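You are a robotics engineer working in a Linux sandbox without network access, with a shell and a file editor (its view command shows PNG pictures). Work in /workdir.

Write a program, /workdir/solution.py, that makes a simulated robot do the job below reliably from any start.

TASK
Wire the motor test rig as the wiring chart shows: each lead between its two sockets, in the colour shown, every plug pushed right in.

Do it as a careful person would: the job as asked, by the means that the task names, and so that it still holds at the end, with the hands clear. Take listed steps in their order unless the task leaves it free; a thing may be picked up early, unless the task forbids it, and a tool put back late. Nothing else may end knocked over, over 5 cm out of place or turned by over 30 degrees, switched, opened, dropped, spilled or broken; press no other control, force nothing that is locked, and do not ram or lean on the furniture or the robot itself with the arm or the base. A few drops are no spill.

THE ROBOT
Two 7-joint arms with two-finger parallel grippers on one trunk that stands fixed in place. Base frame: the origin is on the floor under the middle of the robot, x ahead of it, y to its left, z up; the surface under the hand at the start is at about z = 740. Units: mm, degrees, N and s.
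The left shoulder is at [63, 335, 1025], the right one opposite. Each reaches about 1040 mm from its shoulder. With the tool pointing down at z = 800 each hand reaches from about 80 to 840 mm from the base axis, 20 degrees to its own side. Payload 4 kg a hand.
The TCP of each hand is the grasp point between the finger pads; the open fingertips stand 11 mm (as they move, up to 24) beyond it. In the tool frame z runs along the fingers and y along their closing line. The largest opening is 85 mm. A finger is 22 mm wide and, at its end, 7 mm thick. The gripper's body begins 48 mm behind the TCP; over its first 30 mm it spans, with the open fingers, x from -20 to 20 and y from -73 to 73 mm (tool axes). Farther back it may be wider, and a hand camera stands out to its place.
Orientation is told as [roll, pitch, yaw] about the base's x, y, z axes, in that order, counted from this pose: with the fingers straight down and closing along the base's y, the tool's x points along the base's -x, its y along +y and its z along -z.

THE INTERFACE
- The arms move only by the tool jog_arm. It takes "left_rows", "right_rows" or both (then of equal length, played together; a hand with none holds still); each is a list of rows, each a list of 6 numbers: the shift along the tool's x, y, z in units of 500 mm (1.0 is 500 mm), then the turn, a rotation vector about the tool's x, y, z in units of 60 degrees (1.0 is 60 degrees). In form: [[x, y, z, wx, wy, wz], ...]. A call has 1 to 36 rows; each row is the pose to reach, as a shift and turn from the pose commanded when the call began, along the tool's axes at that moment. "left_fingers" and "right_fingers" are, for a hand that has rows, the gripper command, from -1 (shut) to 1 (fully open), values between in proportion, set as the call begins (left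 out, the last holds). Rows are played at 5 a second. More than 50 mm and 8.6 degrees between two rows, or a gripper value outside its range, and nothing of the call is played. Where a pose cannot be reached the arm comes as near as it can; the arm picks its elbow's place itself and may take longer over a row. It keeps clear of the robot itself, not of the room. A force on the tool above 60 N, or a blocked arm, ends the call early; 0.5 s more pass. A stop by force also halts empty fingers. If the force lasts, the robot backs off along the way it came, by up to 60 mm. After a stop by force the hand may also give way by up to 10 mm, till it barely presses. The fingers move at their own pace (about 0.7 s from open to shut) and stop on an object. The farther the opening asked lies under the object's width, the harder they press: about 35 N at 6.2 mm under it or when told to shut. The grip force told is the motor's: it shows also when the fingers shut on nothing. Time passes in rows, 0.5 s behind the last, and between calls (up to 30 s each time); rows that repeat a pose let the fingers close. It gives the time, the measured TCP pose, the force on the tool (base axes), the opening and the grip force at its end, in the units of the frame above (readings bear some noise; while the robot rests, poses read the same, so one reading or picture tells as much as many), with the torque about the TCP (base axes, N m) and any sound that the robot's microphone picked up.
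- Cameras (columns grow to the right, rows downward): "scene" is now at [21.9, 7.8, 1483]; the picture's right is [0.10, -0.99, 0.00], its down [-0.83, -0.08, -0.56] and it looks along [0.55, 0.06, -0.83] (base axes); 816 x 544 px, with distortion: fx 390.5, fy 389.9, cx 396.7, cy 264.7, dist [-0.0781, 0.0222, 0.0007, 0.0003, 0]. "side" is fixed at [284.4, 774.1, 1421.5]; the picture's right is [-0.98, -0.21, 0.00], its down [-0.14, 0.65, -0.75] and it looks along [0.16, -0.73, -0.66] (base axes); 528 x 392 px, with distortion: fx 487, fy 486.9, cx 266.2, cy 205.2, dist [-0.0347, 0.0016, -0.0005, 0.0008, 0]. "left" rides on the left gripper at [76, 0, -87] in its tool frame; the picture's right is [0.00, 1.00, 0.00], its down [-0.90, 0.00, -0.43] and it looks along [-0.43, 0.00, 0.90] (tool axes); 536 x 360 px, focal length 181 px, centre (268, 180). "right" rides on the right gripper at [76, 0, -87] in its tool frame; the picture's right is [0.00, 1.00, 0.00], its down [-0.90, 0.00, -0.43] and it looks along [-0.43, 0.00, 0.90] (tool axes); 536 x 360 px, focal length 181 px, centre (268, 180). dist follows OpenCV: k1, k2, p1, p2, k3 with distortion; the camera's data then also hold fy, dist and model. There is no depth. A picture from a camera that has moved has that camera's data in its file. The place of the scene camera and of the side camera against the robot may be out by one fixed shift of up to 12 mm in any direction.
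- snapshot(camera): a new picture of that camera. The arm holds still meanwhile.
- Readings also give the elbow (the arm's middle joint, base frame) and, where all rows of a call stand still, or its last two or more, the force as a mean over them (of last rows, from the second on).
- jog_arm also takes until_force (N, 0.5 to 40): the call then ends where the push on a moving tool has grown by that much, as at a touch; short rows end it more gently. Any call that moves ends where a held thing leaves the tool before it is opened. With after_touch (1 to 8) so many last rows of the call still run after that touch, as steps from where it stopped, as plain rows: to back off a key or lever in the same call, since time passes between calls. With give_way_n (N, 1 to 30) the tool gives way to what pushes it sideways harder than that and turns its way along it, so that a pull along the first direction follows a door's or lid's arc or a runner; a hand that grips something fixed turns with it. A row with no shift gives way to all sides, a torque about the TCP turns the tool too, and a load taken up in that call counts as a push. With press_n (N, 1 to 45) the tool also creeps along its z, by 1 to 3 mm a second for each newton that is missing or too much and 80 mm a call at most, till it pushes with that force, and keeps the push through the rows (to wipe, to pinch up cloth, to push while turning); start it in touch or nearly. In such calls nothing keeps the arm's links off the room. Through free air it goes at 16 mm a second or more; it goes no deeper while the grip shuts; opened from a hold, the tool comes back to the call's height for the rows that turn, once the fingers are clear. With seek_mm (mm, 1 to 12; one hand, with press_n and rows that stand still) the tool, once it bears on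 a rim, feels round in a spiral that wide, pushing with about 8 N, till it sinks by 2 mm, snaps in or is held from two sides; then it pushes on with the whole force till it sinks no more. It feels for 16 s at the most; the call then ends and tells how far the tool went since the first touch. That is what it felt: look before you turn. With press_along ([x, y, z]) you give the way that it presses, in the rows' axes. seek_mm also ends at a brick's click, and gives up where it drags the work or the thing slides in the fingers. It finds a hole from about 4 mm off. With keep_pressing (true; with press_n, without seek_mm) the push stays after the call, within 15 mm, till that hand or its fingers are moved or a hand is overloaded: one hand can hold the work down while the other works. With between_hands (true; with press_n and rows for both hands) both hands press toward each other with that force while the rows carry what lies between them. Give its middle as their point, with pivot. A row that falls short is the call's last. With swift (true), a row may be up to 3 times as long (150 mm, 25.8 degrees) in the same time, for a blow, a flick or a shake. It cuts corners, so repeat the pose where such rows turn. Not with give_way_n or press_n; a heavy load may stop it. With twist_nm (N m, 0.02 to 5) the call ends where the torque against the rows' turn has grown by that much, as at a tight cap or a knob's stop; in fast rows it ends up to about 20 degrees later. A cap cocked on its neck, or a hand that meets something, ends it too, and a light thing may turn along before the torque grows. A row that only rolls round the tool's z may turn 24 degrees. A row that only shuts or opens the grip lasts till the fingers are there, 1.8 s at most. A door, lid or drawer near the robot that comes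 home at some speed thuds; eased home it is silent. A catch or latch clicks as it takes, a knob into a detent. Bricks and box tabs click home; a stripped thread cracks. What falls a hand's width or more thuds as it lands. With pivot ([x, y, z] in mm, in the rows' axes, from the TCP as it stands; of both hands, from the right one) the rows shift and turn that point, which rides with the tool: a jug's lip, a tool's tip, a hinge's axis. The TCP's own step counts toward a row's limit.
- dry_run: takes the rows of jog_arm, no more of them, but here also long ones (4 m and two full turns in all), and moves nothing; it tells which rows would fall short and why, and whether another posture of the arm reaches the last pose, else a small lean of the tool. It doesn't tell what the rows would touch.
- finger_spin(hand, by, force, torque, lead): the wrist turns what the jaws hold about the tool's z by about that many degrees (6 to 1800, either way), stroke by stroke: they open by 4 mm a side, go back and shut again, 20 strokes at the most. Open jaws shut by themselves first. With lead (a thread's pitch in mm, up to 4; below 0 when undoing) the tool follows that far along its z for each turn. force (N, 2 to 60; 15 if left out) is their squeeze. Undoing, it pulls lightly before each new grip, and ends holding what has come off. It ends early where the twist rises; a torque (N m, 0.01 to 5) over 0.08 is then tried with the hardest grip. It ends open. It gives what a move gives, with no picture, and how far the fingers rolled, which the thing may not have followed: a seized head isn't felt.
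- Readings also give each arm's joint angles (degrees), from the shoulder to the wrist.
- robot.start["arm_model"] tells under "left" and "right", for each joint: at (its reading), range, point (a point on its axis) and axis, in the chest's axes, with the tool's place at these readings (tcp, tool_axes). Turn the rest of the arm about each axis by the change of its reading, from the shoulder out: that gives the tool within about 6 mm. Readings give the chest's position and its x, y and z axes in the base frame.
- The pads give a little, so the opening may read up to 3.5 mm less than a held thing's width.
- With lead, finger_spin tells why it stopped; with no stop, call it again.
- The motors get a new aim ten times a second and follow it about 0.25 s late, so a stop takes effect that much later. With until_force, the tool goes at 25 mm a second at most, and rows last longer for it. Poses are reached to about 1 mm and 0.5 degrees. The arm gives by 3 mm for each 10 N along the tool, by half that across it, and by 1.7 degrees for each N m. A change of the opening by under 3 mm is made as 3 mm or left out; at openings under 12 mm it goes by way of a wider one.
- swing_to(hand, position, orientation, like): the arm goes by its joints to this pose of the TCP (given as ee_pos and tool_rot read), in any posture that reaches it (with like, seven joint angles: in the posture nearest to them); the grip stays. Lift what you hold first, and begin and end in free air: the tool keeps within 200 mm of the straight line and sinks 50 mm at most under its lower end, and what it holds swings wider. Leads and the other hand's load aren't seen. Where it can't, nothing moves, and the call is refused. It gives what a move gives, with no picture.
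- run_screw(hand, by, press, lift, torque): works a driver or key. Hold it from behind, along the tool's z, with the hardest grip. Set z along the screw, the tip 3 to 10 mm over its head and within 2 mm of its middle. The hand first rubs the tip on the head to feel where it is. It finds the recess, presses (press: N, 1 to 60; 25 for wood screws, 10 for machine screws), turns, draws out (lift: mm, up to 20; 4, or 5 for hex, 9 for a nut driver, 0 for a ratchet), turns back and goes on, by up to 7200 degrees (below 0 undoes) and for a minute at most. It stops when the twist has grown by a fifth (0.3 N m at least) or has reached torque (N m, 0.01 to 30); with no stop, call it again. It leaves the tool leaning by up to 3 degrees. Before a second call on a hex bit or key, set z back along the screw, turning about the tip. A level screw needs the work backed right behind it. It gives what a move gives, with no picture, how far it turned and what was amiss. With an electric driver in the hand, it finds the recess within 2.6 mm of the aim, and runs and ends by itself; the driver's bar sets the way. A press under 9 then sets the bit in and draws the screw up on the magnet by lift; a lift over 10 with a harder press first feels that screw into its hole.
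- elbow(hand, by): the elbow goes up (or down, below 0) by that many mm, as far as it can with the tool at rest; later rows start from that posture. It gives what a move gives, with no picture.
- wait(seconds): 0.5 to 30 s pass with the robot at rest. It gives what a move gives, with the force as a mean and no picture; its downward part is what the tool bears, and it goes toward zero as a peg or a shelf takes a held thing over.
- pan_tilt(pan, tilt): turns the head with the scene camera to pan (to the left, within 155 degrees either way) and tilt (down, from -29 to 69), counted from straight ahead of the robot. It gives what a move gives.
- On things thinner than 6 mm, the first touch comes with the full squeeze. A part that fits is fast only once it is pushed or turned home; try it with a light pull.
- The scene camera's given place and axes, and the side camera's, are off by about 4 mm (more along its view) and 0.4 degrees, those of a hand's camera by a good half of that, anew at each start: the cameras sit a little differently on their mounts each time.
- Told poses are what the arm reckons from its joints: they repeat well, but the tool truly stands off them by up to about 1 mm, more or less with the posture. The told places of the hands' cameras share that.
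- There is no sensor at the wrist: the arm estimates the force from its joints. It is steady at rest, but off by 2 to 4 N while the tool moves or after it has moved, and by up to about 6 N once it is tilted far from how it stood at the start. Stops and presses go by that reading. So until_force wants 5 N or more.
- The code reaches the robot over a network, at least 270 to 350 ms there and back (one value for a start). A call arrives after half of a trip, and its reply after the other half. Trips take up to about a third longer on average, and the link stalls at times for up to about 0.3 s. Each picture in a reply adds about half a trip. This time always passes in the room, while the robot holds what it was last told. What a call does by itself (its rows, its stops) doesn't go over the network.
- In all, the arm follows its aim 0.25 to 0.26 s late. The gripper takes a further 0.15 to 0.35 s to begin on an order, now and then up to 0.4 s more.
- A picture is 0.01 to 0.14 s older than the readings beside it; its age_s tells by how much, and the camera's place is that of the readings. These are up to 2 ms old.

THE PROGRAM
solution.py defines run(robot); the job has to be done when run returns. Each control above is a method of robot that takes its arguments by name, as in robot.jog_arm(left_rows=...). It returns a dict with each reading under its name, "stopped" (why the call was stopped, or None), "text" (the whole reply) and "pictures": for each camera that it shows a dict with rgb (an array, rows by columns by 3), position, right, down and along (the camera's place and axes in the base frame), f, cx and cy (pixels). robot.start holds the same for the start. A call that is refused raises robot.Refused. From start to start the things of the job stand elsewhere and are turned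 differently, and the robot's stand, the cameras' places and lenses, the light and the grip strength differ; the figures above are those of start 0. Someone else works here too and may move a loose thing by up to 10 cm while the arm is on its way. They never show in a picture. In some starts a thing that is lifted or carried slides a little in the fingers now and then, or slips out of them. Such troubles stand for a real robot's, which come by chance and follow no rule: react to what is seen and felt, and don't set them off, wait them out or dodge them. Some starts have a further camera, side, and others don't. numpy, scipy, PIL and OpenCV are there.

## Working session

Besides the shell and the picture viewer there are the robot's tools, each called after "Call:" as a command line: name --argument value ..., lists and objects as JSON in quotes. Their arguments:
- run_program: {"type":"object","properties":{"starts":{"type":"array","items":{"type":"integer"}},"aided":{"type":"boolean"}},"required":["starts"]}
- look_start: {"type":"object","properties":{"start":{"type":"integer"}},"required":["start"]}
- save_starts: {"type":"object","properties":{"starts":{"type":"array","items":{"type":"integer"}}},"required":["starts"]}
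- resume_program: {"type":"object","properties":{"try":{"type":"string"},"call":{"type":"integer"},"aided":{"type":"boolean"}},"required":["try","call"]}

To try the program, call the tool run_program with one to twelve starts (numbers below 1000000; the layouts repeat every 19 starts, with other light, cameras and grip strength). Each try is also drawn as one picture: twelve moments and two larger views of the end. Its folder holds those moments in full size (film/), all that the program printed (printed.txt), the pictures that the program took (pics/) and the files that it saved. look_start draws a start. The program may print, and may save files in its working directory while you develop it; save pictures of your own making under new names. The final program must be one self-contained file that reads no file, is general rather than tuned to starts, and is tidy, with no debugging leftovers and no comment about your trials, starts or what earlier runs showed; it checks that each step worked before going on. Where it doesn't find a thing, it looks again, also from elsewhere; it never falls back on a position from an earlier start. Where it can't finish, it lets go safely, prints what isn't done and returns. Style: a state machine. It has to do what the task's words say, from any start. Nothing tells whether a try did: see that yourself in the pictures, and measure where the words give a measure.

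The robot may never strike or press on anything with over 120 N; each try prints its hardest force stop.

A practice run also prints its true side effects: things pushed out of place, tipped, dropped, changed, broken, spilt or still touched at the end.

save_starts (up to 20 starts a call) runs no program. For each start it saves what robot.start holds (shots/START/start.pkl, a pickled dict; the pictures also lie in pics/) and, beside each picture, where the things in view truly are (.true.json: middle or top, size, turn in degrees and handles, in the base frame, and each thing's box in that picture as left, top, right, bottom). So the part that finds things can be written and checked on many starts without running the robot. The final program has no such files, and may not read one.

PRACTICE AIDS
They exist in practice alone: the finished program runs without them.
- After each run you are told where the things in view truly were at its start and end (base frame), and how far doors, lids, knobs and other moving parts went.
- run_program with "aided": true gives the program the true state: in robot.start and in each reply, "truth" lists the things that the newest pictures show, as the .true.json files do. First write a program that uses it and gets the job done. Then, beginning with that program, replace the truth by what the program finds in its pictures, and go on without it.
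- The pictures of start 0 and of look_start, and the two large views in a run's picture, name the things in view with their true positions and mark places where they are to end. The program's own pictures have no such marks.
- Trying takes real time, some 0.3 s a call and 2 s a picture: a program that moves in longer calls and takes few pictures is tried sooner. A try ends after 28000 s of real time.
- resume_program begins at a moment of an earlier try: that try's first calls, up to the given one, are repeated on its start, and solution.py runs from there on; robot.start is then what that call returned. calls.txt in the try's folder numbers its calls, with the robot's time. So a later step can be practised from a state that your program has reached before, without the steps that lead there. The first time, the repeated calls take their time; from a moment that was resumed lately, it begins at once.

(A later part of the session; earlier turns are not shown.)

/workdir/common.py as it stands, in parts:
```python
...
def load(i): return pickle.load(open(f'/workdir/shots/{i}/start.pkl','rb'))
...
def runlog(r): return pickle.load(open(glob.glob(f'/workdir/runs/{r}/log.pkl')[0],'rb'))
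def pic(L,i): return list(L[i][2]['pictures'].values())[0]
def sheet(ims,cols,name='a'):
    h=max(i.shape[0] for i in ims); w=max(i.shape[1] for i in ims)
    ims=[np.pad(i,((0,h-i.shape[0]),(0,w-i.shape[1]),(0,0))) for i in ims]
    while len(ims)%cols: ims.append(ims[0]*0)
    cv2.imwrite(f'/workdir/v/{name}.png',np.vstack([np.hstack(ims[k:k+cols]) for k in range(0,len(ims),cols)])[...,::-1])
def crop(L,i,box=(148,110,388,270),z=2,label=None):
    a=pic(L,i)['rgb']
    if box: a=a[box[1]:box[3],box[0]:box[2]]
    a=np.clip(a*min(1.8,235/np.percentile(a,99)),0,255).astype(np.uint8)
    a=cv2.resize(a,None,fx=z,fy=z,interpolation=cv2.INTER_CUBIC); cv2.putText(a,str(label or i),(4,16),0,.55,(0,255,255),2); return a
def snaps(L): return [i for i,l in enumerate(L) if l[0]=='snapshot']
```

```bash
cd /workdir && cat src/d_plugs.py src/e_hand.py src/v1_main.py src/dev.py
```

```text
# --------------------------------------------------------------------------------------- the plugs

def outline(view, foot, axis, grow):
    """Points round a plug's body as the view sees it, `grow` outside its edge.

    `foot` is the middle of the body's end at the pin and `axis` points from there to its top.
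    """
    foot = np.asarray(foot, float)[..., None, :]
    axis = np.asarray(axis, float)[..., None, :]
    sight = unit(foot + axis * BODY_LENGTH / 2 - view.position)
    side = unit(np.cross(sight, axis) + 1e-9)
    ahead = np.cross(axis, side)
    lengthwise = np.cross(side, sight)
    towards_top = np.sign((lengthwise * axis).sum(-1, keepdims=True) + 1e-9)
    facing = np.sign((ahead * lengthwise).sum(-1, keepdims=True) + 1e-9) * towards_top
    arc = np.radians(np.linspace(-75, 75, 7))[:, None]
    rim = PLUG_RADIUS * (np.sin(arc) * side + np.cos(arc) * ahead * facing)
    rim = rim + grow * (np.sin(arc) * side + np.cos(arc) * lengthwise * towards_top)
    flank = foot + axis * np.linspace(2, BODY_LENGTH - 2, 6)[:, None]
    edge = (PLUG_RADIUS + grow) * side
    return np.concatenate([foot - rim, foot + axis * BODY_LENGTH + rim, flank + edge, flank - edge], -2)


def plug_score(view, colour, foot, axis=UP, band=1.5):
    """How well a plug of the colour in this pose matches the picture, up to 1."""
    image = view.likeness(colour)
    inside = view.sample(image, outline(view, foot, axis, -band))
    core = view.sample(image, outline(view, foot, axis, -4.5))
    outside = view.sample(image, outline(view, foot, axis, band))
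    return 0.6 * inside.mean(-1) + 0.4 * core.mean(-1) - outside.mean(-1)


def fit_standing(views, colour, guess, reach=4.0):
    """The foot of the upright plug near the guess, and its score."""
    best = np.array(guess, float)
    for span, step in ((reach, 1.0), (1.0, 0.2)):
        feet = best + level_grid((-span, span + 0.01), (-span, span + 0.01), 0, step).reshape(-1, 3)
        score = np.mean([plug_score(view, colour, feet) for view in views], 0)
        weight = np.clip(score - score.max() + 0.02, 0, None)
        best = feet[np.argmax(score)] if step == 1.0 else weight @ feet / weight.sum()
    return best, float(score.max())


def find_rack(views, board, side):
    """Find the row of plugs on one side of the board: its slots, and each pair's colour and score."""
    step = 2.5
    x, y = board.origin[:2]
    grid = level_grid((x - 270, x + 290), sorted((y + side * 125, y + side * 290)), board.table + RACK_HEIGHT, step)
    maps = np.array([np.mean([plug_score(view, colour, grid, band=2.5) for view in views], 0) for colour in COLOURS])
    best = (-np.inf,)
    for yaw in np.arange(-15, 15.1, 0.5):
        offsets = np.arange(RACK_SLOTS)[:, None] * RACK_PITCH * heading(yaw)
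        slots = np.array([ndimage.shift(maps, np.r_[0, -np.round(o[:2] / step)], order=0) for o in offsets])
        pairs = (slots[::2] + slots[1::2]) / 2
        total = pairs.max(1).sum(0)
        i, j = np.unravel_index(np.argmax(total), total.shape)
        if total[i, j] > best[0]:
            best = (total[i, j], grid[i, j] + offsets, pairs[:, :, i, j])
    colours = [COLOURS[k] for k in best[2].argmax(1)]
    fits = [fit_standing(views, colours[k // 2], slot) for k, slot in enumerate(best[1])]
    feet, scores = np.array([f[0] for f in fits]), np.array([f[1] for f in fits])
    index = np.arange(RACK_SLOTS)
    line = np.polyfit(index, feet, 1, w=np.clip(scores - 0.25, 0.01, None))
    return line[1] + index[:, None] * line[0], colours, scores


# ---------------------------------------------------------------------------------------- the arms

class Hand:
    """One arm with its gripper and camera."""

    def __init__(self, robot, name):
        self.robot, self.name = robot, name
        self.side = 1 if name == "left" else -1
        self.shoulder = np.array([63.0, 335.0 * self.side, 1025.0])
        self.mount, self.white = np.zeros(6), None
        self.reply = robot.start
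        self.aim = (self.position, self.axes)

    @property
    def position(self):
        return np.array(self.reply[self.name + "_ee_pos"], float)

    @property
    def axes(self):
        roll, pitch, yaw = self.reply[self.name + "_tool_rot"]
        return tool_axes(yaw, pitch, roll)

    @property
    def opening(self):
        return self.reply[self.name + "_opening"]

    def rows_through(self, poses, step):
        origin, frame = self.aim
        rows, (p0, r0) = [], self.aim
        for p1, r1 in poses:
            swing = Rotation.from_matrix(r0.T @ r1).as_rotvec(degrees=True)
            count = int(np.ceil(max(np.linalg.norm(p1 - p0) / step, np.linalg.norm(swing) / 7.5, 1e-6)))
            for share in np.arange(1, count + 1) / count:
                shift = frame.T @ (p0 + (p1 - p0) * share - origin)
                angle = Rotation.from_matrix(frame.T @ r0 @ turn(swing, share)).as_rotvec(degrees=True)
                rows.append([float(v) for v in np.r_[shift / 500, angle / 60]])
            p0, r0 = p1, r1
        return rows

    def jog(self, rows, goal, **options):
        """Play rows that end at the goal. True if the tool got there."""
        self.reply = self.robot.jog_arm(**{self.name + "_rows": rows}, **options)
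        off = np.linalg.norm(self.position - goal[0])
        twist = np.degrees(Rotation.from_matrix(self.axes.T @ goal[1]).magnitude())
        arrived = not self.reply["stopped"] and off < 2.5 and twist < 1.5
        self.aim = goal if arrived else (self.position, self.axes)
        return arrived

    def move(self, *poses, step=35.0, **options):
        """Go through the poses, each a place or (place, axes)."""
        path, axes = [], self.aim[1]
        for pose in poses:
            place, axes = pose if isinstance(pose, tuple) else (pose, axes)
            path.append((np.array(place, float), axes))
        return self.jog(self.rows_through(path, step), path[-1], **options)

    def grip(self, opening):
        self.jog([[0.0] * 6], self.aim, **{self.name + "_fingers": float(np.clip(opening / 42.5 - 1, -1, 1))})

    def look(self):
        return View(self.robot.snapshot(camera=self.name)["pictures"][self.name], self.mount, self.white)

    def work_yaw(self, place):
        """A yaw at this place that leaves the last joint room to turn."""
        return -self.side * max(15.0, -self.side * bearing(place - self.shoulder) - 5.0)


WIRES=[("yellow","MOTOR 1 +","A+"),("blue","MOTOR 1 -","A-"),("black","BATTERY -","GND"),("red","BATTERY +","IN"),
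       ("yellow","MOTOR 2 -","B+"),("blue","MOTOR 2 +","B-"),("green","PWM","SIG"),("red","V+","OUT")]
def locate(view,board):
    x,y,z=board.origin
    b,s=search_board(view,(x-190,x+170),(y-180,y+180),z)
    rings=find_rings(view,b)
    if len(rings)>=3:
        b=fit_board(view,rings,b,True); rings=find_rings(view,b)
    return b,rings
def run(robot):
    hands={n:Hand(robot,n) for n in ('left','right')}
    board,s=search_board(View(robot.start['pictures']['scene']),(200,950),(-500,500),775)
    for h in hands.values():
        h.move((np.array([350,h.side*480.,1030]),tool_axes(-h.side*20)))
    robot.snapshot(camera='scene')
    for h in hands.values():
        sd=h.side; c=board.origin; views=[]; rings=[]; y0=h.work_yaw(c)
        h.move((c+[0,sd*60,200],tool_axes(y0)))
        for p,R in [(c+[20,sd*70,130],tool_axes(-sd*90)),(c+[60,sd*110,140],tool_axes(y0)),(c+[10,sd*30,90],tool_axes(y0,25)),(c+[40,sd*30,80],tool_axes(y0-sd*20,0,-sd*20))]:
            h.move((p,R)); v=h.look(); b,r=locate(v,board); views.append(v); rings.append(r); print(b.pose.round(1),len(r))
        h.mount,board=calibrate(views,rings,b); print('mount',h.mount.round(2),board.pose.round(2))
        h.white=paper_white(views[1],board,rings[1]); print(h.white)
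        for v in views: v.white=h.white
        slots,colours,scores=find_rack(views[:2],board,sd); print(slots.round(1),colours,scores.round(2))
        top=board.origin[2]; bias=np.zeros(2)
        for k in range(8):
            col=colours[k//2]
            if min(scores[k//2*2:k//2*2+2])<0.35: print('skip',k); continue
            w=[w for w in WIRES if w[0]==col and SOCKETS[w[1]][1]*sd>0][0]
            ss=sorted(w[1:],key=lambda n:(round(SOCKETS[n][0]),-sd*SOCKETS[n][1])); name=ss[k%2]
            print('=====',h.name,k,col,name)
            sock=board.socket(name); yi=h.work_yaw(sock); yi=-sd*max(-sd*yi,-sd*h.work_yaw(slots[k])-30); yg=yi-sd*(30 if k<6 else 10)
            zg=BODY_LENGTH-GRIP_DEPTH+FINGER_REACH
            h.move((np.r_[h.aim[0][:2],top+75],h.aim[1]),(np.r_[slots[k][:2],top+75],tool_axes(yg)),slots[k]+[0,0,zg+40],**{h.name+'_fingers':GRIP_OPENING/42.5-1})
            v=h.look(); foot,s=fit_standing([v],col,slots[k]); print('plug',foot.round(2),(foot-slots[k]).round(2),round(s,2))
            h.move(foot+[0,0,zg],step=15); 
            h.grip(0); v=h.look()
            tip=h.axes.T@(foot-[0,0,PIN_LENGTH]-h.position); print('tip',tip.round(2)); tip[1]=0
            Ri=tool_axes(yi); over=sock-Ri@tip
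            h.move(h.aim[0]+[0,0,25],np.r_[h.aim[0][:2],over[2]+42],(over+[0,0,42],Ri),step=20); v=h.look()
            r=find_rings(v,board); b2=fit_board(v,r,board) if len(r)>=2 else board; print('board',len(r),(b2.pose-board.pose).round(2)); 
            over=b2.socket(name)-Ri@tip
            h.move(over+[0,0,4],step=12); v=h.look()
            r=find_rings(v,b2); b2=fit_board(v,r,b2) if len(r)>=2 else b2; print('board',len(r),(b2.pose-board.pose).round(2)); 
            over=b2.socket(name)-h.axes@tip; err=over-h.position; print('err',err.round(2))
            goal=h.aim[0]+err
            h.move(goal+[0,0,2],goal-[0,0,8],step=2,until_force=6)
            print('touch',(h.position-over).round(2))
            h.jog([[0.]*6]*2,h.aim,press_n=22,seek_mm=4)
            print('RESULT',name,'snap' in h.reply['text'],(h.position-over).round(2),(h.axes.T@(h.position-over)).round(2)); h.aim=(h.position,h.axes)
            h.look()
            h.grip(GRIP_OPENING); h.move(h.aim[0]+[0,0,50]); h.look()
        h.move((c+[0,sd*110,130],tool_axes(-sd*90))); h.look()
        h.move((c+[0,sd*110,250],tool_axes(y0)),(np.array([350,h.side*480.,1030]),tool_axes(-h.side*20)))
    robot.snapshot(camera='scene')


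class _Rec:
    def __init__(s,robot):
        s._r=robot; s.start=robot.start; s.Refused=robot.Refused; s.log=[('start',{},robot.start)]
    def __getattr__(s,n):
        f=getattr(s._r,n)
        def g(**k):
            r=f(**k); s.log.append((n,k,r))
            if n=='jog_arm':
                h='left' if 'left_rows' in k else 'right'
                x=[l for l in r['text'].split('\n') if not l.startswith(('left_','right_','chest','head','t:','left joints','right joints'))]
                print('  #%d'%(len(s.log)-1),r['t'],h[0],r[h+'_ee_pos'],r[h+'_tool_rot'],'F',r[h+'_wrist_force'],'o',r[h+'_opening'],'j7',round(r[h+'_joint angles'][6]),{a:b for a,b in k.items() if 'rows' not in a} or '',' | '.join(l[:90] for l in x))
            else: print('  #%d'%(len(s.log)-1),n,k if n!='dry_run' else '',r['text'][:300] if n=='dry_run' else '')
            return r
        return g
_run=run
def run(robot):
    import pickle
    r=_Rec(robot)
    try: _run(r)
    finally: pickle.dump(r.log,open('log.pkl','wb'))
```

```bash
cd /workdir && ls runs runs/*/ | head -80; python3 -c "
from common import *
s=load(0); print(s.keys()); import pprint; pprint.pprint(s['arm_model']); print(s['text'])
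"
```

```text
runs:
003_start0
004_start0
005_start0
005_start18
005_start2
005_start5

runs/003_start0/:
calls.txt
film
film.png
log.pkl
pics
printed.txt
solution.py

runs/004_start0/:
calls.txt
film
film.png
log.pkl
pics
printed.txt
solution.py

runs/005_start0/:
calls.txt
film
film.png
log.pkl
pics
printed.txt
solution.py

runs/005_start18/:
calls.txt
film
film.png
log.pkl
pics
printed.txt
solution.py

runs/005_start2/:
calls.txt
film
film.png
log.pkl
pics
printed.txt
solution.py

runs/005_start5/:
calls.txt
film
film.png
log.pkl
pics
printed.txt
solution.py
dict_keys(['stopped', 'text', 't', 'left_ee_pos', 'left_tool_rot', 'left_wrist_force', 'left_ft_torque', 'left_opening', 'left_finger_force', 'left_joint angles', 'left_elbow', 'right_ee_pos', 'right_tool_rot', 'right_wrist_force', 'right_ft_torque', 'right_opening', 'right_finger_force', 'right_joint angles', 'right_elbow', 'chest position', 'chest axes', 'head pan, tilt', 'pictures', 'arm_model'])
{'left': {'at': [29.41, 35.75, 61.62, 79.37, -31.15, 82.88, -148.87],
          'axis': [[0.0, 0.0, -1.0],
                   [0.491, 0.8711, 0.0],
                   [0.509, -0.2869, 0.8115],
                   [-0.3886, 0.7646, 0.5141],
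                   [0.8488, 0.5142, -0.1232],
                   [-0.5181, 0.8553, 0.0009],
                   [0.0002, 0.0011, -1.0]],
          'point': [[60.0, 330.0, -128.4],
                    [62.6, 334.7, 0.0],
                    [172.9, 279.9, 170.7],
                    [282.4, 214.6, 338.2],
                    [461.8, 316.9, 309.2],
                    [551.8, 371.3, 296.2],
                    [551.9, 371.3, 128.7]],
          'range': [[-175.0, 175.0],
                    [-126.0, 126.0],
                    [-175.0, 175.0],
                    [2.0, 145.0],
                    [-175.0, 175.0],
                    [-117.0, 117.0],
                    [-175.0, 175.0]],
          'slides': [False, False, False, False, False, False, False],
          'tcp': [552.0, 371.5, -13.3],
          'tool_axes': [[-1.0, -0.0014, -0.0002],
                        [-0.0014, 1.0, 0.0011],
                        [0.0002, 0.0011, -1.0]]},
 'right': {'at': [13.84, 22.69, -26.09, 79.18, 9.91, 80.35, 140.11],
           'axis': [[0.0, 0.0, 1.0],
                    [-0.2392, 0.971, 0.0],
                    [-0.3745, -0.0922, -0.9226],
                    [-0.6088, 0.775, 0.1696],
                    [-0.7572, -0.6315, 0.167],
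                    [-0.6405, 0.768, -0.0001],
                    [-0.0006, -0.0003, 1.0]],
           'point': [[60.0, -330.0, -128.4],
                     [61.3, -335.2, 0.0],
                     [141.6, -322.0, 194.1],
                     [216.5, -297.7, 389.3],
                     [370.4, -161.1, 355.6],
                     [450.5, -94.1, 337.9],
                     [450.5, -93.9, 170.4]],
           'range': [[-175.0, 175.0],
                     [-126.0, 126.0],
                     [-175.0, 175.0],
                     [2.0, 145.0],
                     [-175.0, 175.0],
                     [-117.0, 117.0],
                     [-175.0, 175.0]],
           'slides': [False, False, False, False, False, False, False],
           'tcp': [450.6, -93.8, 28.4],
           'tool_axes': [[-1.0, 0.0012, -0.0006],
                         [0.0012, 1.0, 0.0003],
                         [0.0006, 0.0003, -1.0]]}}
t: 0.0
left_ee_pos: [552.1, 371.5, 1011.5]
left_tool_rot: [0.1, 0.0, 0.1]
left_wrist_force: [0.0, 0.0, 0.0]
left_ft_torque: [0.0, 0.0, 0.0]
left_opening: 85.2
left_finger_force: 0.1
left_joint angles: [29.4, 35.8, 61.6, 79.4, -31.2, 82.9, -148.9]
left_elbow: [281.9, 214.9, 1363.0]
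right_ee_pos: [450.6, -93.8, 1053.2]
right_tool_rot: [0.0, 0.0, -0.1]
right_wrist_force: [0.0, 0.0, 0.0]
right_ft_torque: [0.0, 0.0, 0.0]
right_opening: 85.2
right_finger_force: 0.1
right_joint angles: [13.8, 22.7, -26.1, 79.2, 9.9, 80.3, 140.1]
right_elbow: [215.9, -297.9, 1414.0]
chest position: [-0.0, -0.0, 1024.7]
chest axes: [[1.0, 0.0, 0.0], [0.0, 1.0, 0.0], [0.0, 0.0, 1.0]]
head pan, tilt: [5.7, 56.1]
```

View /workdir/start0/pics/000_scene.png

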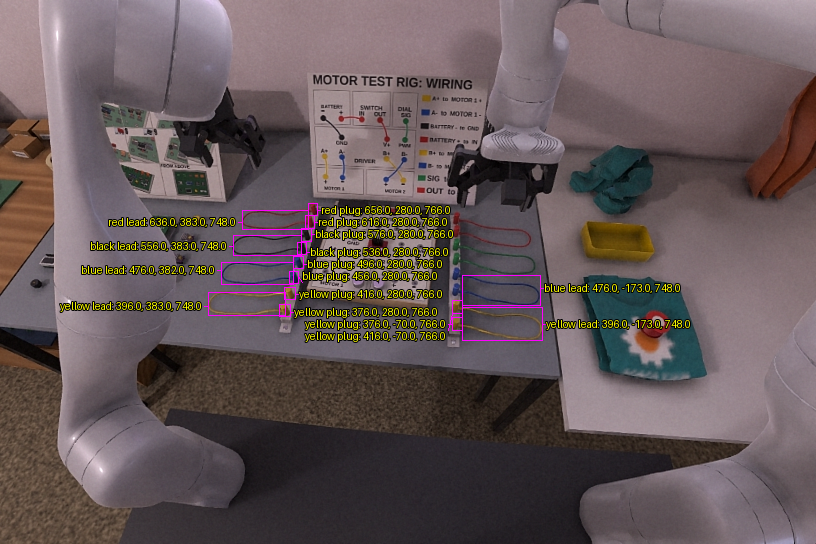

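View /workdir/runs/005_start5/film.png

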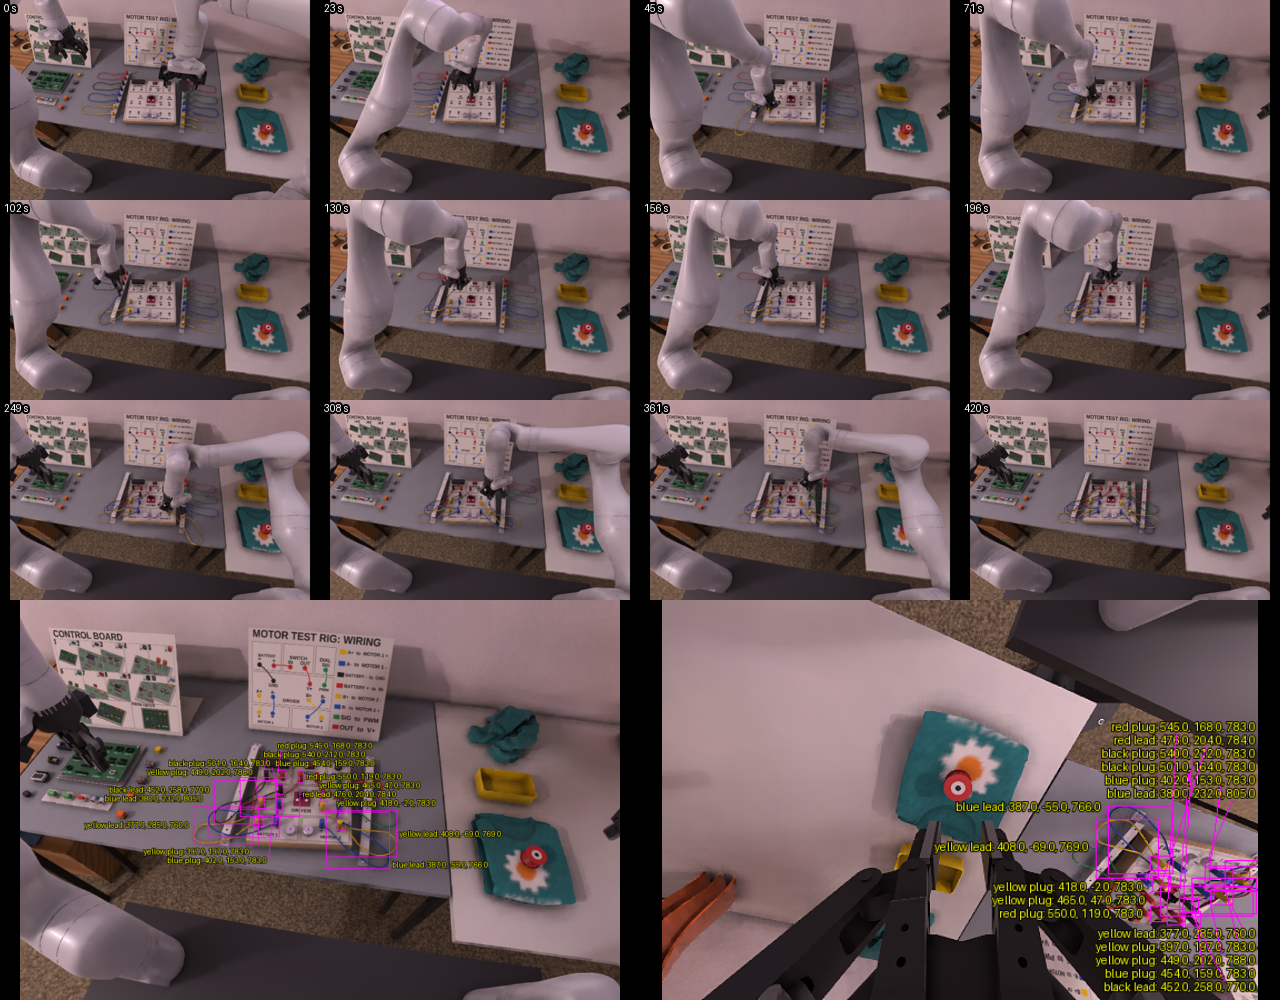

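```bash
cd /workdir && head -c 7000 runs/005_start5/printed.txt; python3 -c "
from common import *
L=runlog('005_start5'); s=snaps(L); print(s)
sheet([crop(L,i,box=None,z=1) for i in s[1:13]],3)
"
```

```text
  #1 2.7 l [349.3, 479.8, 1030.2] [0.0, -0.2, -19.9] F [0.2, -1.5, 1.1] o 85.0 j7 -129  
  #2 9.6 r [350.4, -480.0, 1030.1] [-0.2, -0.1, 20.0] F [0.1, 0.8, -1.0] o 85.0 j7 165  
  #3 snapshot {'camera': 'scene'} 
  #4 13.7 l [454.0, 170.8, 975.6] [0.0, 0.0, -24.7] F [-0.3, 0.2, -0.1] o 85.0 j7 -171  
  #5 17.1 l [474.0, 180.3, 905.8] [0.0, -0.3, -89.9] F [-2.4, 1.5, 0.0] o 85.0 j7 -108  
  #6 snapshot {'camera': 'left'} 
[458.  102.3 771.8   5.9] 15
  #7 20.6 l [514.5, 219.8, 914.8] [0.1, 0.0, -24.9] F [-0.8, -1.0, 0.3] o 85.0 j7 -158  
  #8 snapshot {'camera': 'left'} 
[461.3 100.  771.3   5.9] 14
  #9 23.1 l [464.2, 140.5, 865.1] [0.2, 25.1, -24.7] F [0.2, -0.4, 1.0] o 85.0 j7 -168  
  #10 snapshot {'camera': 'left'} 
[460.2 100.7 771.6   6. ] 10
  #11 26.5 l [493.8, 140.2, 854.9] [-19.8, -0.2, -44.8] F [-0.6, -0.1, 0.8] o 85.0 j7 -131  
  #12 snapshot {'camera': 'left'} 
[459.5 100.3 772.5   5.9] 14
mount [ 3.23 -0.07 -2.16  0.07 -0.04  0.04] [461.11 103.53 773.36   5.88]
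[214.32262 189.66982 201.02657]
[[377.5 281.5 756.4]
 [417.7 281.3 756.4]
 [457.9 281.2 756.4]
 [498.1 281.  756.4]
 [538.2 280.8 756.4]
 [578.4 280.6 756.4]
 [618.6 280.4 756.4]
 [658.7 280.2 756.4]] ['yellow', 'blue', 'black', 'red'] [0.55 0.62 0.83 0.78 0.66 0.78 0.78 0.46]
===== left 0 yellow MOTOR 1 +
  #13 31.5 l [378.0, 281.2, 832.1] [0.0, -0.1, -47.2] F [-1.1, 0.8, 1.2] o 27.3 j7 -126 {'left_fingers': -0.3647058823529412} 
  #14 snapshot {'camera': 'left'} 
plug [378.01 280.33 756.36] [ 0.47 -1.19  0.  ] 0.9
  #15 33.5 l [378.8, 280.3, 792.5] [0.0, 0.0, -47.2] F [-0.6, 1.3, 0.8] o 27.3 j7 -122  
  #16 35.1 l [378.4, 279.7, 792.6] [-0.1, -0.2, -47.2] F [-1.3, -0.5, 1.7] o 13.3 j7 -122 {'left_fingers': -1.0} 
  #17 snapshot {'camera': 'left'} 
tip [ 0.9   0.23 51.23]
  #18 39.4 l [400.9, 196.6, 866.0] [0.1, 0.0, -17.2] F [-0.7, 0.9, 1.0] o 12.9 j7 -166  
  #19 snapshot {'camera': 'left'} 
board 6 [ 0.08 -0.28  0.24 -0.05]
  #20 42.3 l [401.9, 196.1, 828.8] [0.1, 0.0, -17.2] F [-1.1, 0.2, 0.9] o 12.9 j7 -160  
  #21 snapshot {'camera': 'left'} 
board 6 [ 0.04 -0.09  0.37 -0.04]
err [-0.97 -0.25 -3.83]
  #22 45.0 l [401.3, 196.2, 823.1] [0.1, 0.0, -17.2] F [0.0, -0.1, 1.9] o 12.9 j7 -160 {'until_force': 6} stopped in row 6 (left hand): the force on the tool changed by as much as was asked; the c
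touch [ 0.37  0.35 -1.87]
  #23 49.0 l [400.0, 196.3, 808.4] [0.1, 0.5, -17.2] F [-0.5, 0.4, 1.1] o 12.9 j7 -158 {'press_n': 22, 'seek_mm': 4} the left tool went since the first touch: [-1.3, 0.2, -14.7] | heard: snap | stopped in row 2 (left hand): it sank and bears again, or is held from two sides; the comm
RESULT MOTOR 1 + True [ -0.93   0.45 -16.57] [ 0.87  0.12 16.58]
  #24 snapshot {'camera': 'left'} 
  #25 52.0 l [398.5, 196.2, 808.5] [0.1, 0.5, -17.2] F [-0.9, -0.2, 0.0] o 26.9 j7 -158 {'left_fingers': -0.3647058823529412} 
  #26 53.3 l [398.9, 196.5, 858.8] [0.0, 0.4, -17.2] F [0.1, -0.6, -0.2] o 26.9 j7 -163  
  #27 snapshot {'camera': 'left'} 
===== left 1 yellow A+
  #28 55.8 l [417.3, 281.9, 832.3] [0.0, 0.1, -45.1] F [-0.2, 0.4, 0.6] o 26.9 j7 -124 {'left_fingers': -0.3647058823529412} 
  #29 snapshot {'camera': 'left'} 
plug [418.56 279.73 756.36] [ 0.85 -1.61 -0.  ] 0.9
  #30 57.8 l [417.9, 280.4, 792.0] [0.0, 0.1, -45.0] F [-0.5, -0.9, 2.4] o 26.9 j7 -120  
  #31 59.2 l [417.7, 280.0, 792.5] [0.0, 0.0, -45.0] F [-0.3, -0.9, 1.2] o 12.9 j7 -120 {'left_fingers': -1.0} 
  #32 snapshot {'camera': 'left'} 
tip [-0.8   0.42 51.14]
  #33 62.6 l [449.4, 201.1, 865.7] [-0.1, 0.2, -15.1] F [-1.0, 0.5, 0.2] o 12.9 j7 -162  
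  #34 snapshot {'camera': 'left'} 
board 9 [-0.1  -0.17  0.06 -0.01]
  #35 64.9 l [449.3, 201.5, 828.2] [-0.2, 0.1, -15.1] F [0.3, 0.3, 1.1] o 12.9 j7 -159  
  #36 snapshot {'camera': 'left'} 
board 8 [ 0.15 -0.4   0.01 -0.06]
err [ 1.33 -0.02 -3.69]
  #37 67.8 l [451.1, 201.6, 821.8] [-0.1, 0.2, -15.2] F [-0.4, 1.5, 0.7] o 12.9 j7 -158 {'until_force': 6} stopped in row 7 (left hand): the force on the tool changed by as much as was asked; the c
touch [ 0.47  0.12 -2.71]
  #38 71.3 l [450.5, 202.0, 813.0] [0.3, -0.6, -15.1] F [0.6, 2.4, 3.0] o 12.9 j7 -158 {'press_n': 22, 'seek_mm': 4} the left tool went since the first touch: [-0.7, -0.2, -5.5] | stopped in row 2 (left hand): it sank and bears again, or is held from two sides; the comm
RESULT A+ False [ -0.13   0.52 -11.51] [ 0.38  0.41 11.51]
  #39 snapshot {'camera': 'left'} 
  #40 73.5 l [450.6, 202.0, 813.0] [0.3, -0.6, -15.1] F [0.7, 1.8, 2.6] o 26.9 j7 -158 {'left_fingers': -0.3647058823529412} 
  #41 74.8 l [450.2, 202.1, 863.2] [0.3, -0.7, -15.1] F [0.2, -0.1, 0.1] o 26.9 j7 -161  
  #42 snapshot {'camera': 'left'} 
===== left 2 blue MOTOR 1 -
  #43 77.7 l [458.6, 281.6, 832.3] [-0.1, -0.1, -53.0] F [0.1, -0.8, 1.2] o 26.9 j7 -117 {'left_fingers': -0.3647058823529412} 
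  #44 snapshot {'camera': 'left'} 
plug [457.57 280.16 756.36] [-0.31 -0.99  0.  ] 0.86
  #45 79.6 l [457.6, 280.7, 792.7] [-0.2, 0.1, -53.1] F [-1.2, 0.0, 2.0] o 26.9 j7 -114  
  #46 81.3 l [457.8, 280.3, 792.9] [-0.3, -0.1, -53.1] F [-0.8, -1.1, 1.6] o 12.9 j7 -114 {'left_fingers': -1.0} 
  #47 snapshot {'camera': 'left'} 
tip [ 0.12  0.   51.54]
  #48 85.2 l [405.1, 153.6, 866.8] [0.0, 0.1, -22.9] F [-0.4, 0.4, -0.3] o 12.9 j7 -165  
  #49 snapshot {'camera': 'left'} 
board 4 [ 0.25 -0.43  0.41  0.01]
  #50 87.3 l [404.5, 153.0, 828.8] [-0.1, 0.2, -23.0] F [0.1, 0.1, 1.5] o 12.9 j7 -162  
  #51 snapshot {'camera': 'left'} 
board 3 [ 0.12 -0.41  0.4  -0.03]
err [ 0.39 -0.33 -3.5 ]
  #52 89.8 l [405.6, 152.2, 823.4] [-0.1, 0.2, -23.0] F [0.4, -0.5, 2.3] o 12.9 j7 -161 {'until_force': 6} stopped in row 6 (left hand): the force on the tool changed by as much as was asked; the c
touch [ 0.71 -0.47 -1.9 ]
  #53 95.4 l [403.3, 152.7, 808.5] [0.1, 0.2, -22.9] F [0.0, 0.1, 1.9] o 12.9 j7 -160 {'press_n': 22, 'seek_mm': 4} the left tool went since the first touch: [-2.6, 0.3, -14.9] | heard: snap | stopped in row 2 (left hand): it sank and bears again, or is held from two sides; the comm
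RESULT MOTOR 1 - True [ -1.59   0.03 -16.8 ] [ 1.42 -0.62 16.81]
  #54 snapshot {'camera': 'left'} 
  #55 97.3 l [403.3, 152.7, 808.5] [0.1, 0.2, -22.9] F [-0.1, 0.1, 0.9] o 26.9 j7 -160 {'left_fingers': -0.3647058823529412} 
  #56 98.6 l [403.8, 152.5, 858.9] [0.1, 0.2, -22.9] F [1.0, -1.0, -1.8] o 26.9 j7 -164  
  #57 snapshot {'camera': 'left'} 
===== left 3 blue A-
  #58 101.5 l [498.4, 281.0, 832.3] [0.0, 0.1, -49.3] F [-0.2, -0.7, -0.1] o 26.9 j7 -120 {'left_fingers': -0.3647058823529412} 
  #59 snapshot {'camera': 'left'} 
plug [498.06 279.62 756.36] [ 0.01 -1.36 -0.  ] 0.88
  #60 103.6 l [498.5, 279.5, 792.7] [0.1, 0.1, -49.3] F [0.0, 0.6, 0.8] o 26.9 j7 -118  
  #61 105.0 l [498.0, 279.1, 793.0] [-0.1, 0.1, -49.3] F [-1.5, -0.4, -0.4] o 12.9 j7 -118 {'left_fingers': -1.0} 
  #62 snapshot {'camera': 'left'} 
tip [ 0.26  0.48 51.64]
  #63 108.7 l [456.3, 158.1, 866.3] [0.2, 0.0, -19.4] F [0.9, 1.6, -0.6] o 12.9 j7 -164  
  #64 snapshot {'camera': 'left'} 
board 7 [ 0.1  [3, 6, 8, 10, 12, 14, 17, 19, 21, 24, 27, 29, 32, 34, 36, 39, 42, 44, 47, 49, 51, 54, 57, 59, 62, 64, 66, 69, 72, 74, 77, 79, 81, 84, 87, 89, 92, 94, 96, 99, 102, 104, 107, 109, 111, 114, 117, 119, 122, 124, 126, 129, 132, 134, 138, 140, 142, 144, 146, 149, 151, 153, 156, 159, 161, 164, 166, 168, 171, 174, 176, 179, 181, 183, 186, 189, 191, 194, 196, 198, 201, 204, 206, 209, 211, 213, 216, 219, 221, 224, 226, 228, 231, 234, 236, 239, 241, 243, 246, 249, 251, 254, 256, 258, 261, 264, 266, 268]
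```

View /workdir/v/a.png

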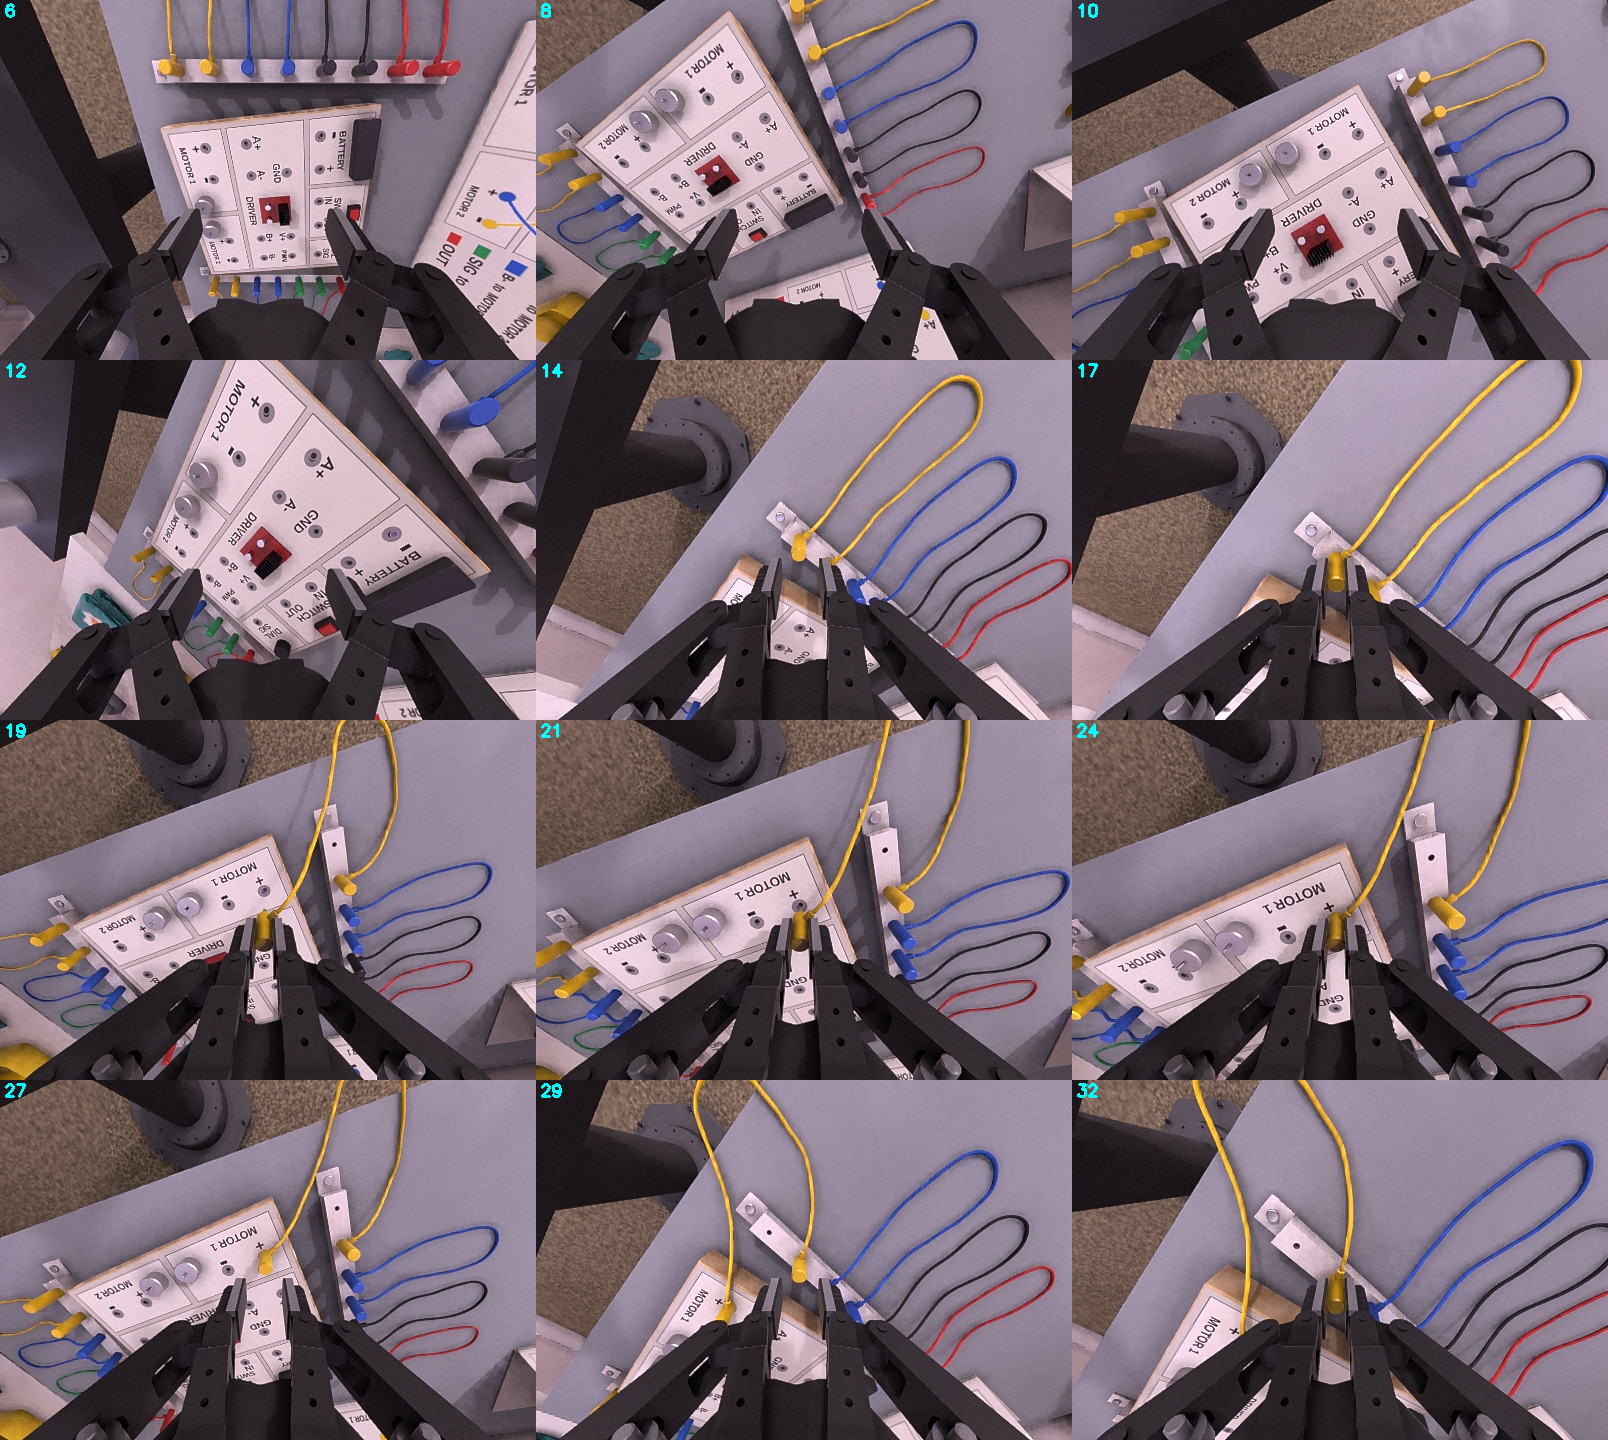

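```bash
cd /workdir && python3 -c "
from common import *
L=runlog('005_start5')
sheet([crop(L,i,box=(228,160,308,250),z=5) for i in [17,19,21,49,79,81,109,111]],4)
print(L[19][2].keys()); print(L[19][2]['truth'][:3]); print({k:v for k,v in pic(L,19).items() if k!='rgb'})
"
```

```text
dict_keys(['stopped', 'text', 'taken', 'truth', 'pictures'])
[{'name': 'yellow lead', 'centre': [343.0, 299.0, 771.0], 'corners': [[275.0, 313.0, 749.0], [393.0, 207.0, 840.0], [413.0, 291.0, 766.0], [322.0, 351.0, 742.0]], 'top_z': 841.0}, {'name': 'yellow plug', 'centre': [399.0, 197.0, 840.0], 'size': [13.0, 13.0, 47.0], 'yaw': 121.0, 'tilt': 1, 'foot_top_z': [817.0, 864.0]}, {'name': 'yellow plug', 'centre': [417.0, 279.0, 766.0], 'size': [13.0, 13.0, 47.0], 'yaw': 107.0, 'tilt': 0, 'foot_top_z': [743.0, 790.0]}]
{'position': array([329.5, 219.3, 953.4]), 'right': array([0.2957, 0.9553, 0.0019]), 'down': array([ 0.8616, -0.2675,  0.4314]), 'along': array([ 0.4127, -0.1259, -0.9022]), 'f': 181.2, 'cx': 268.0, 'cy': 180.0, 'age_s': 0.045}
```

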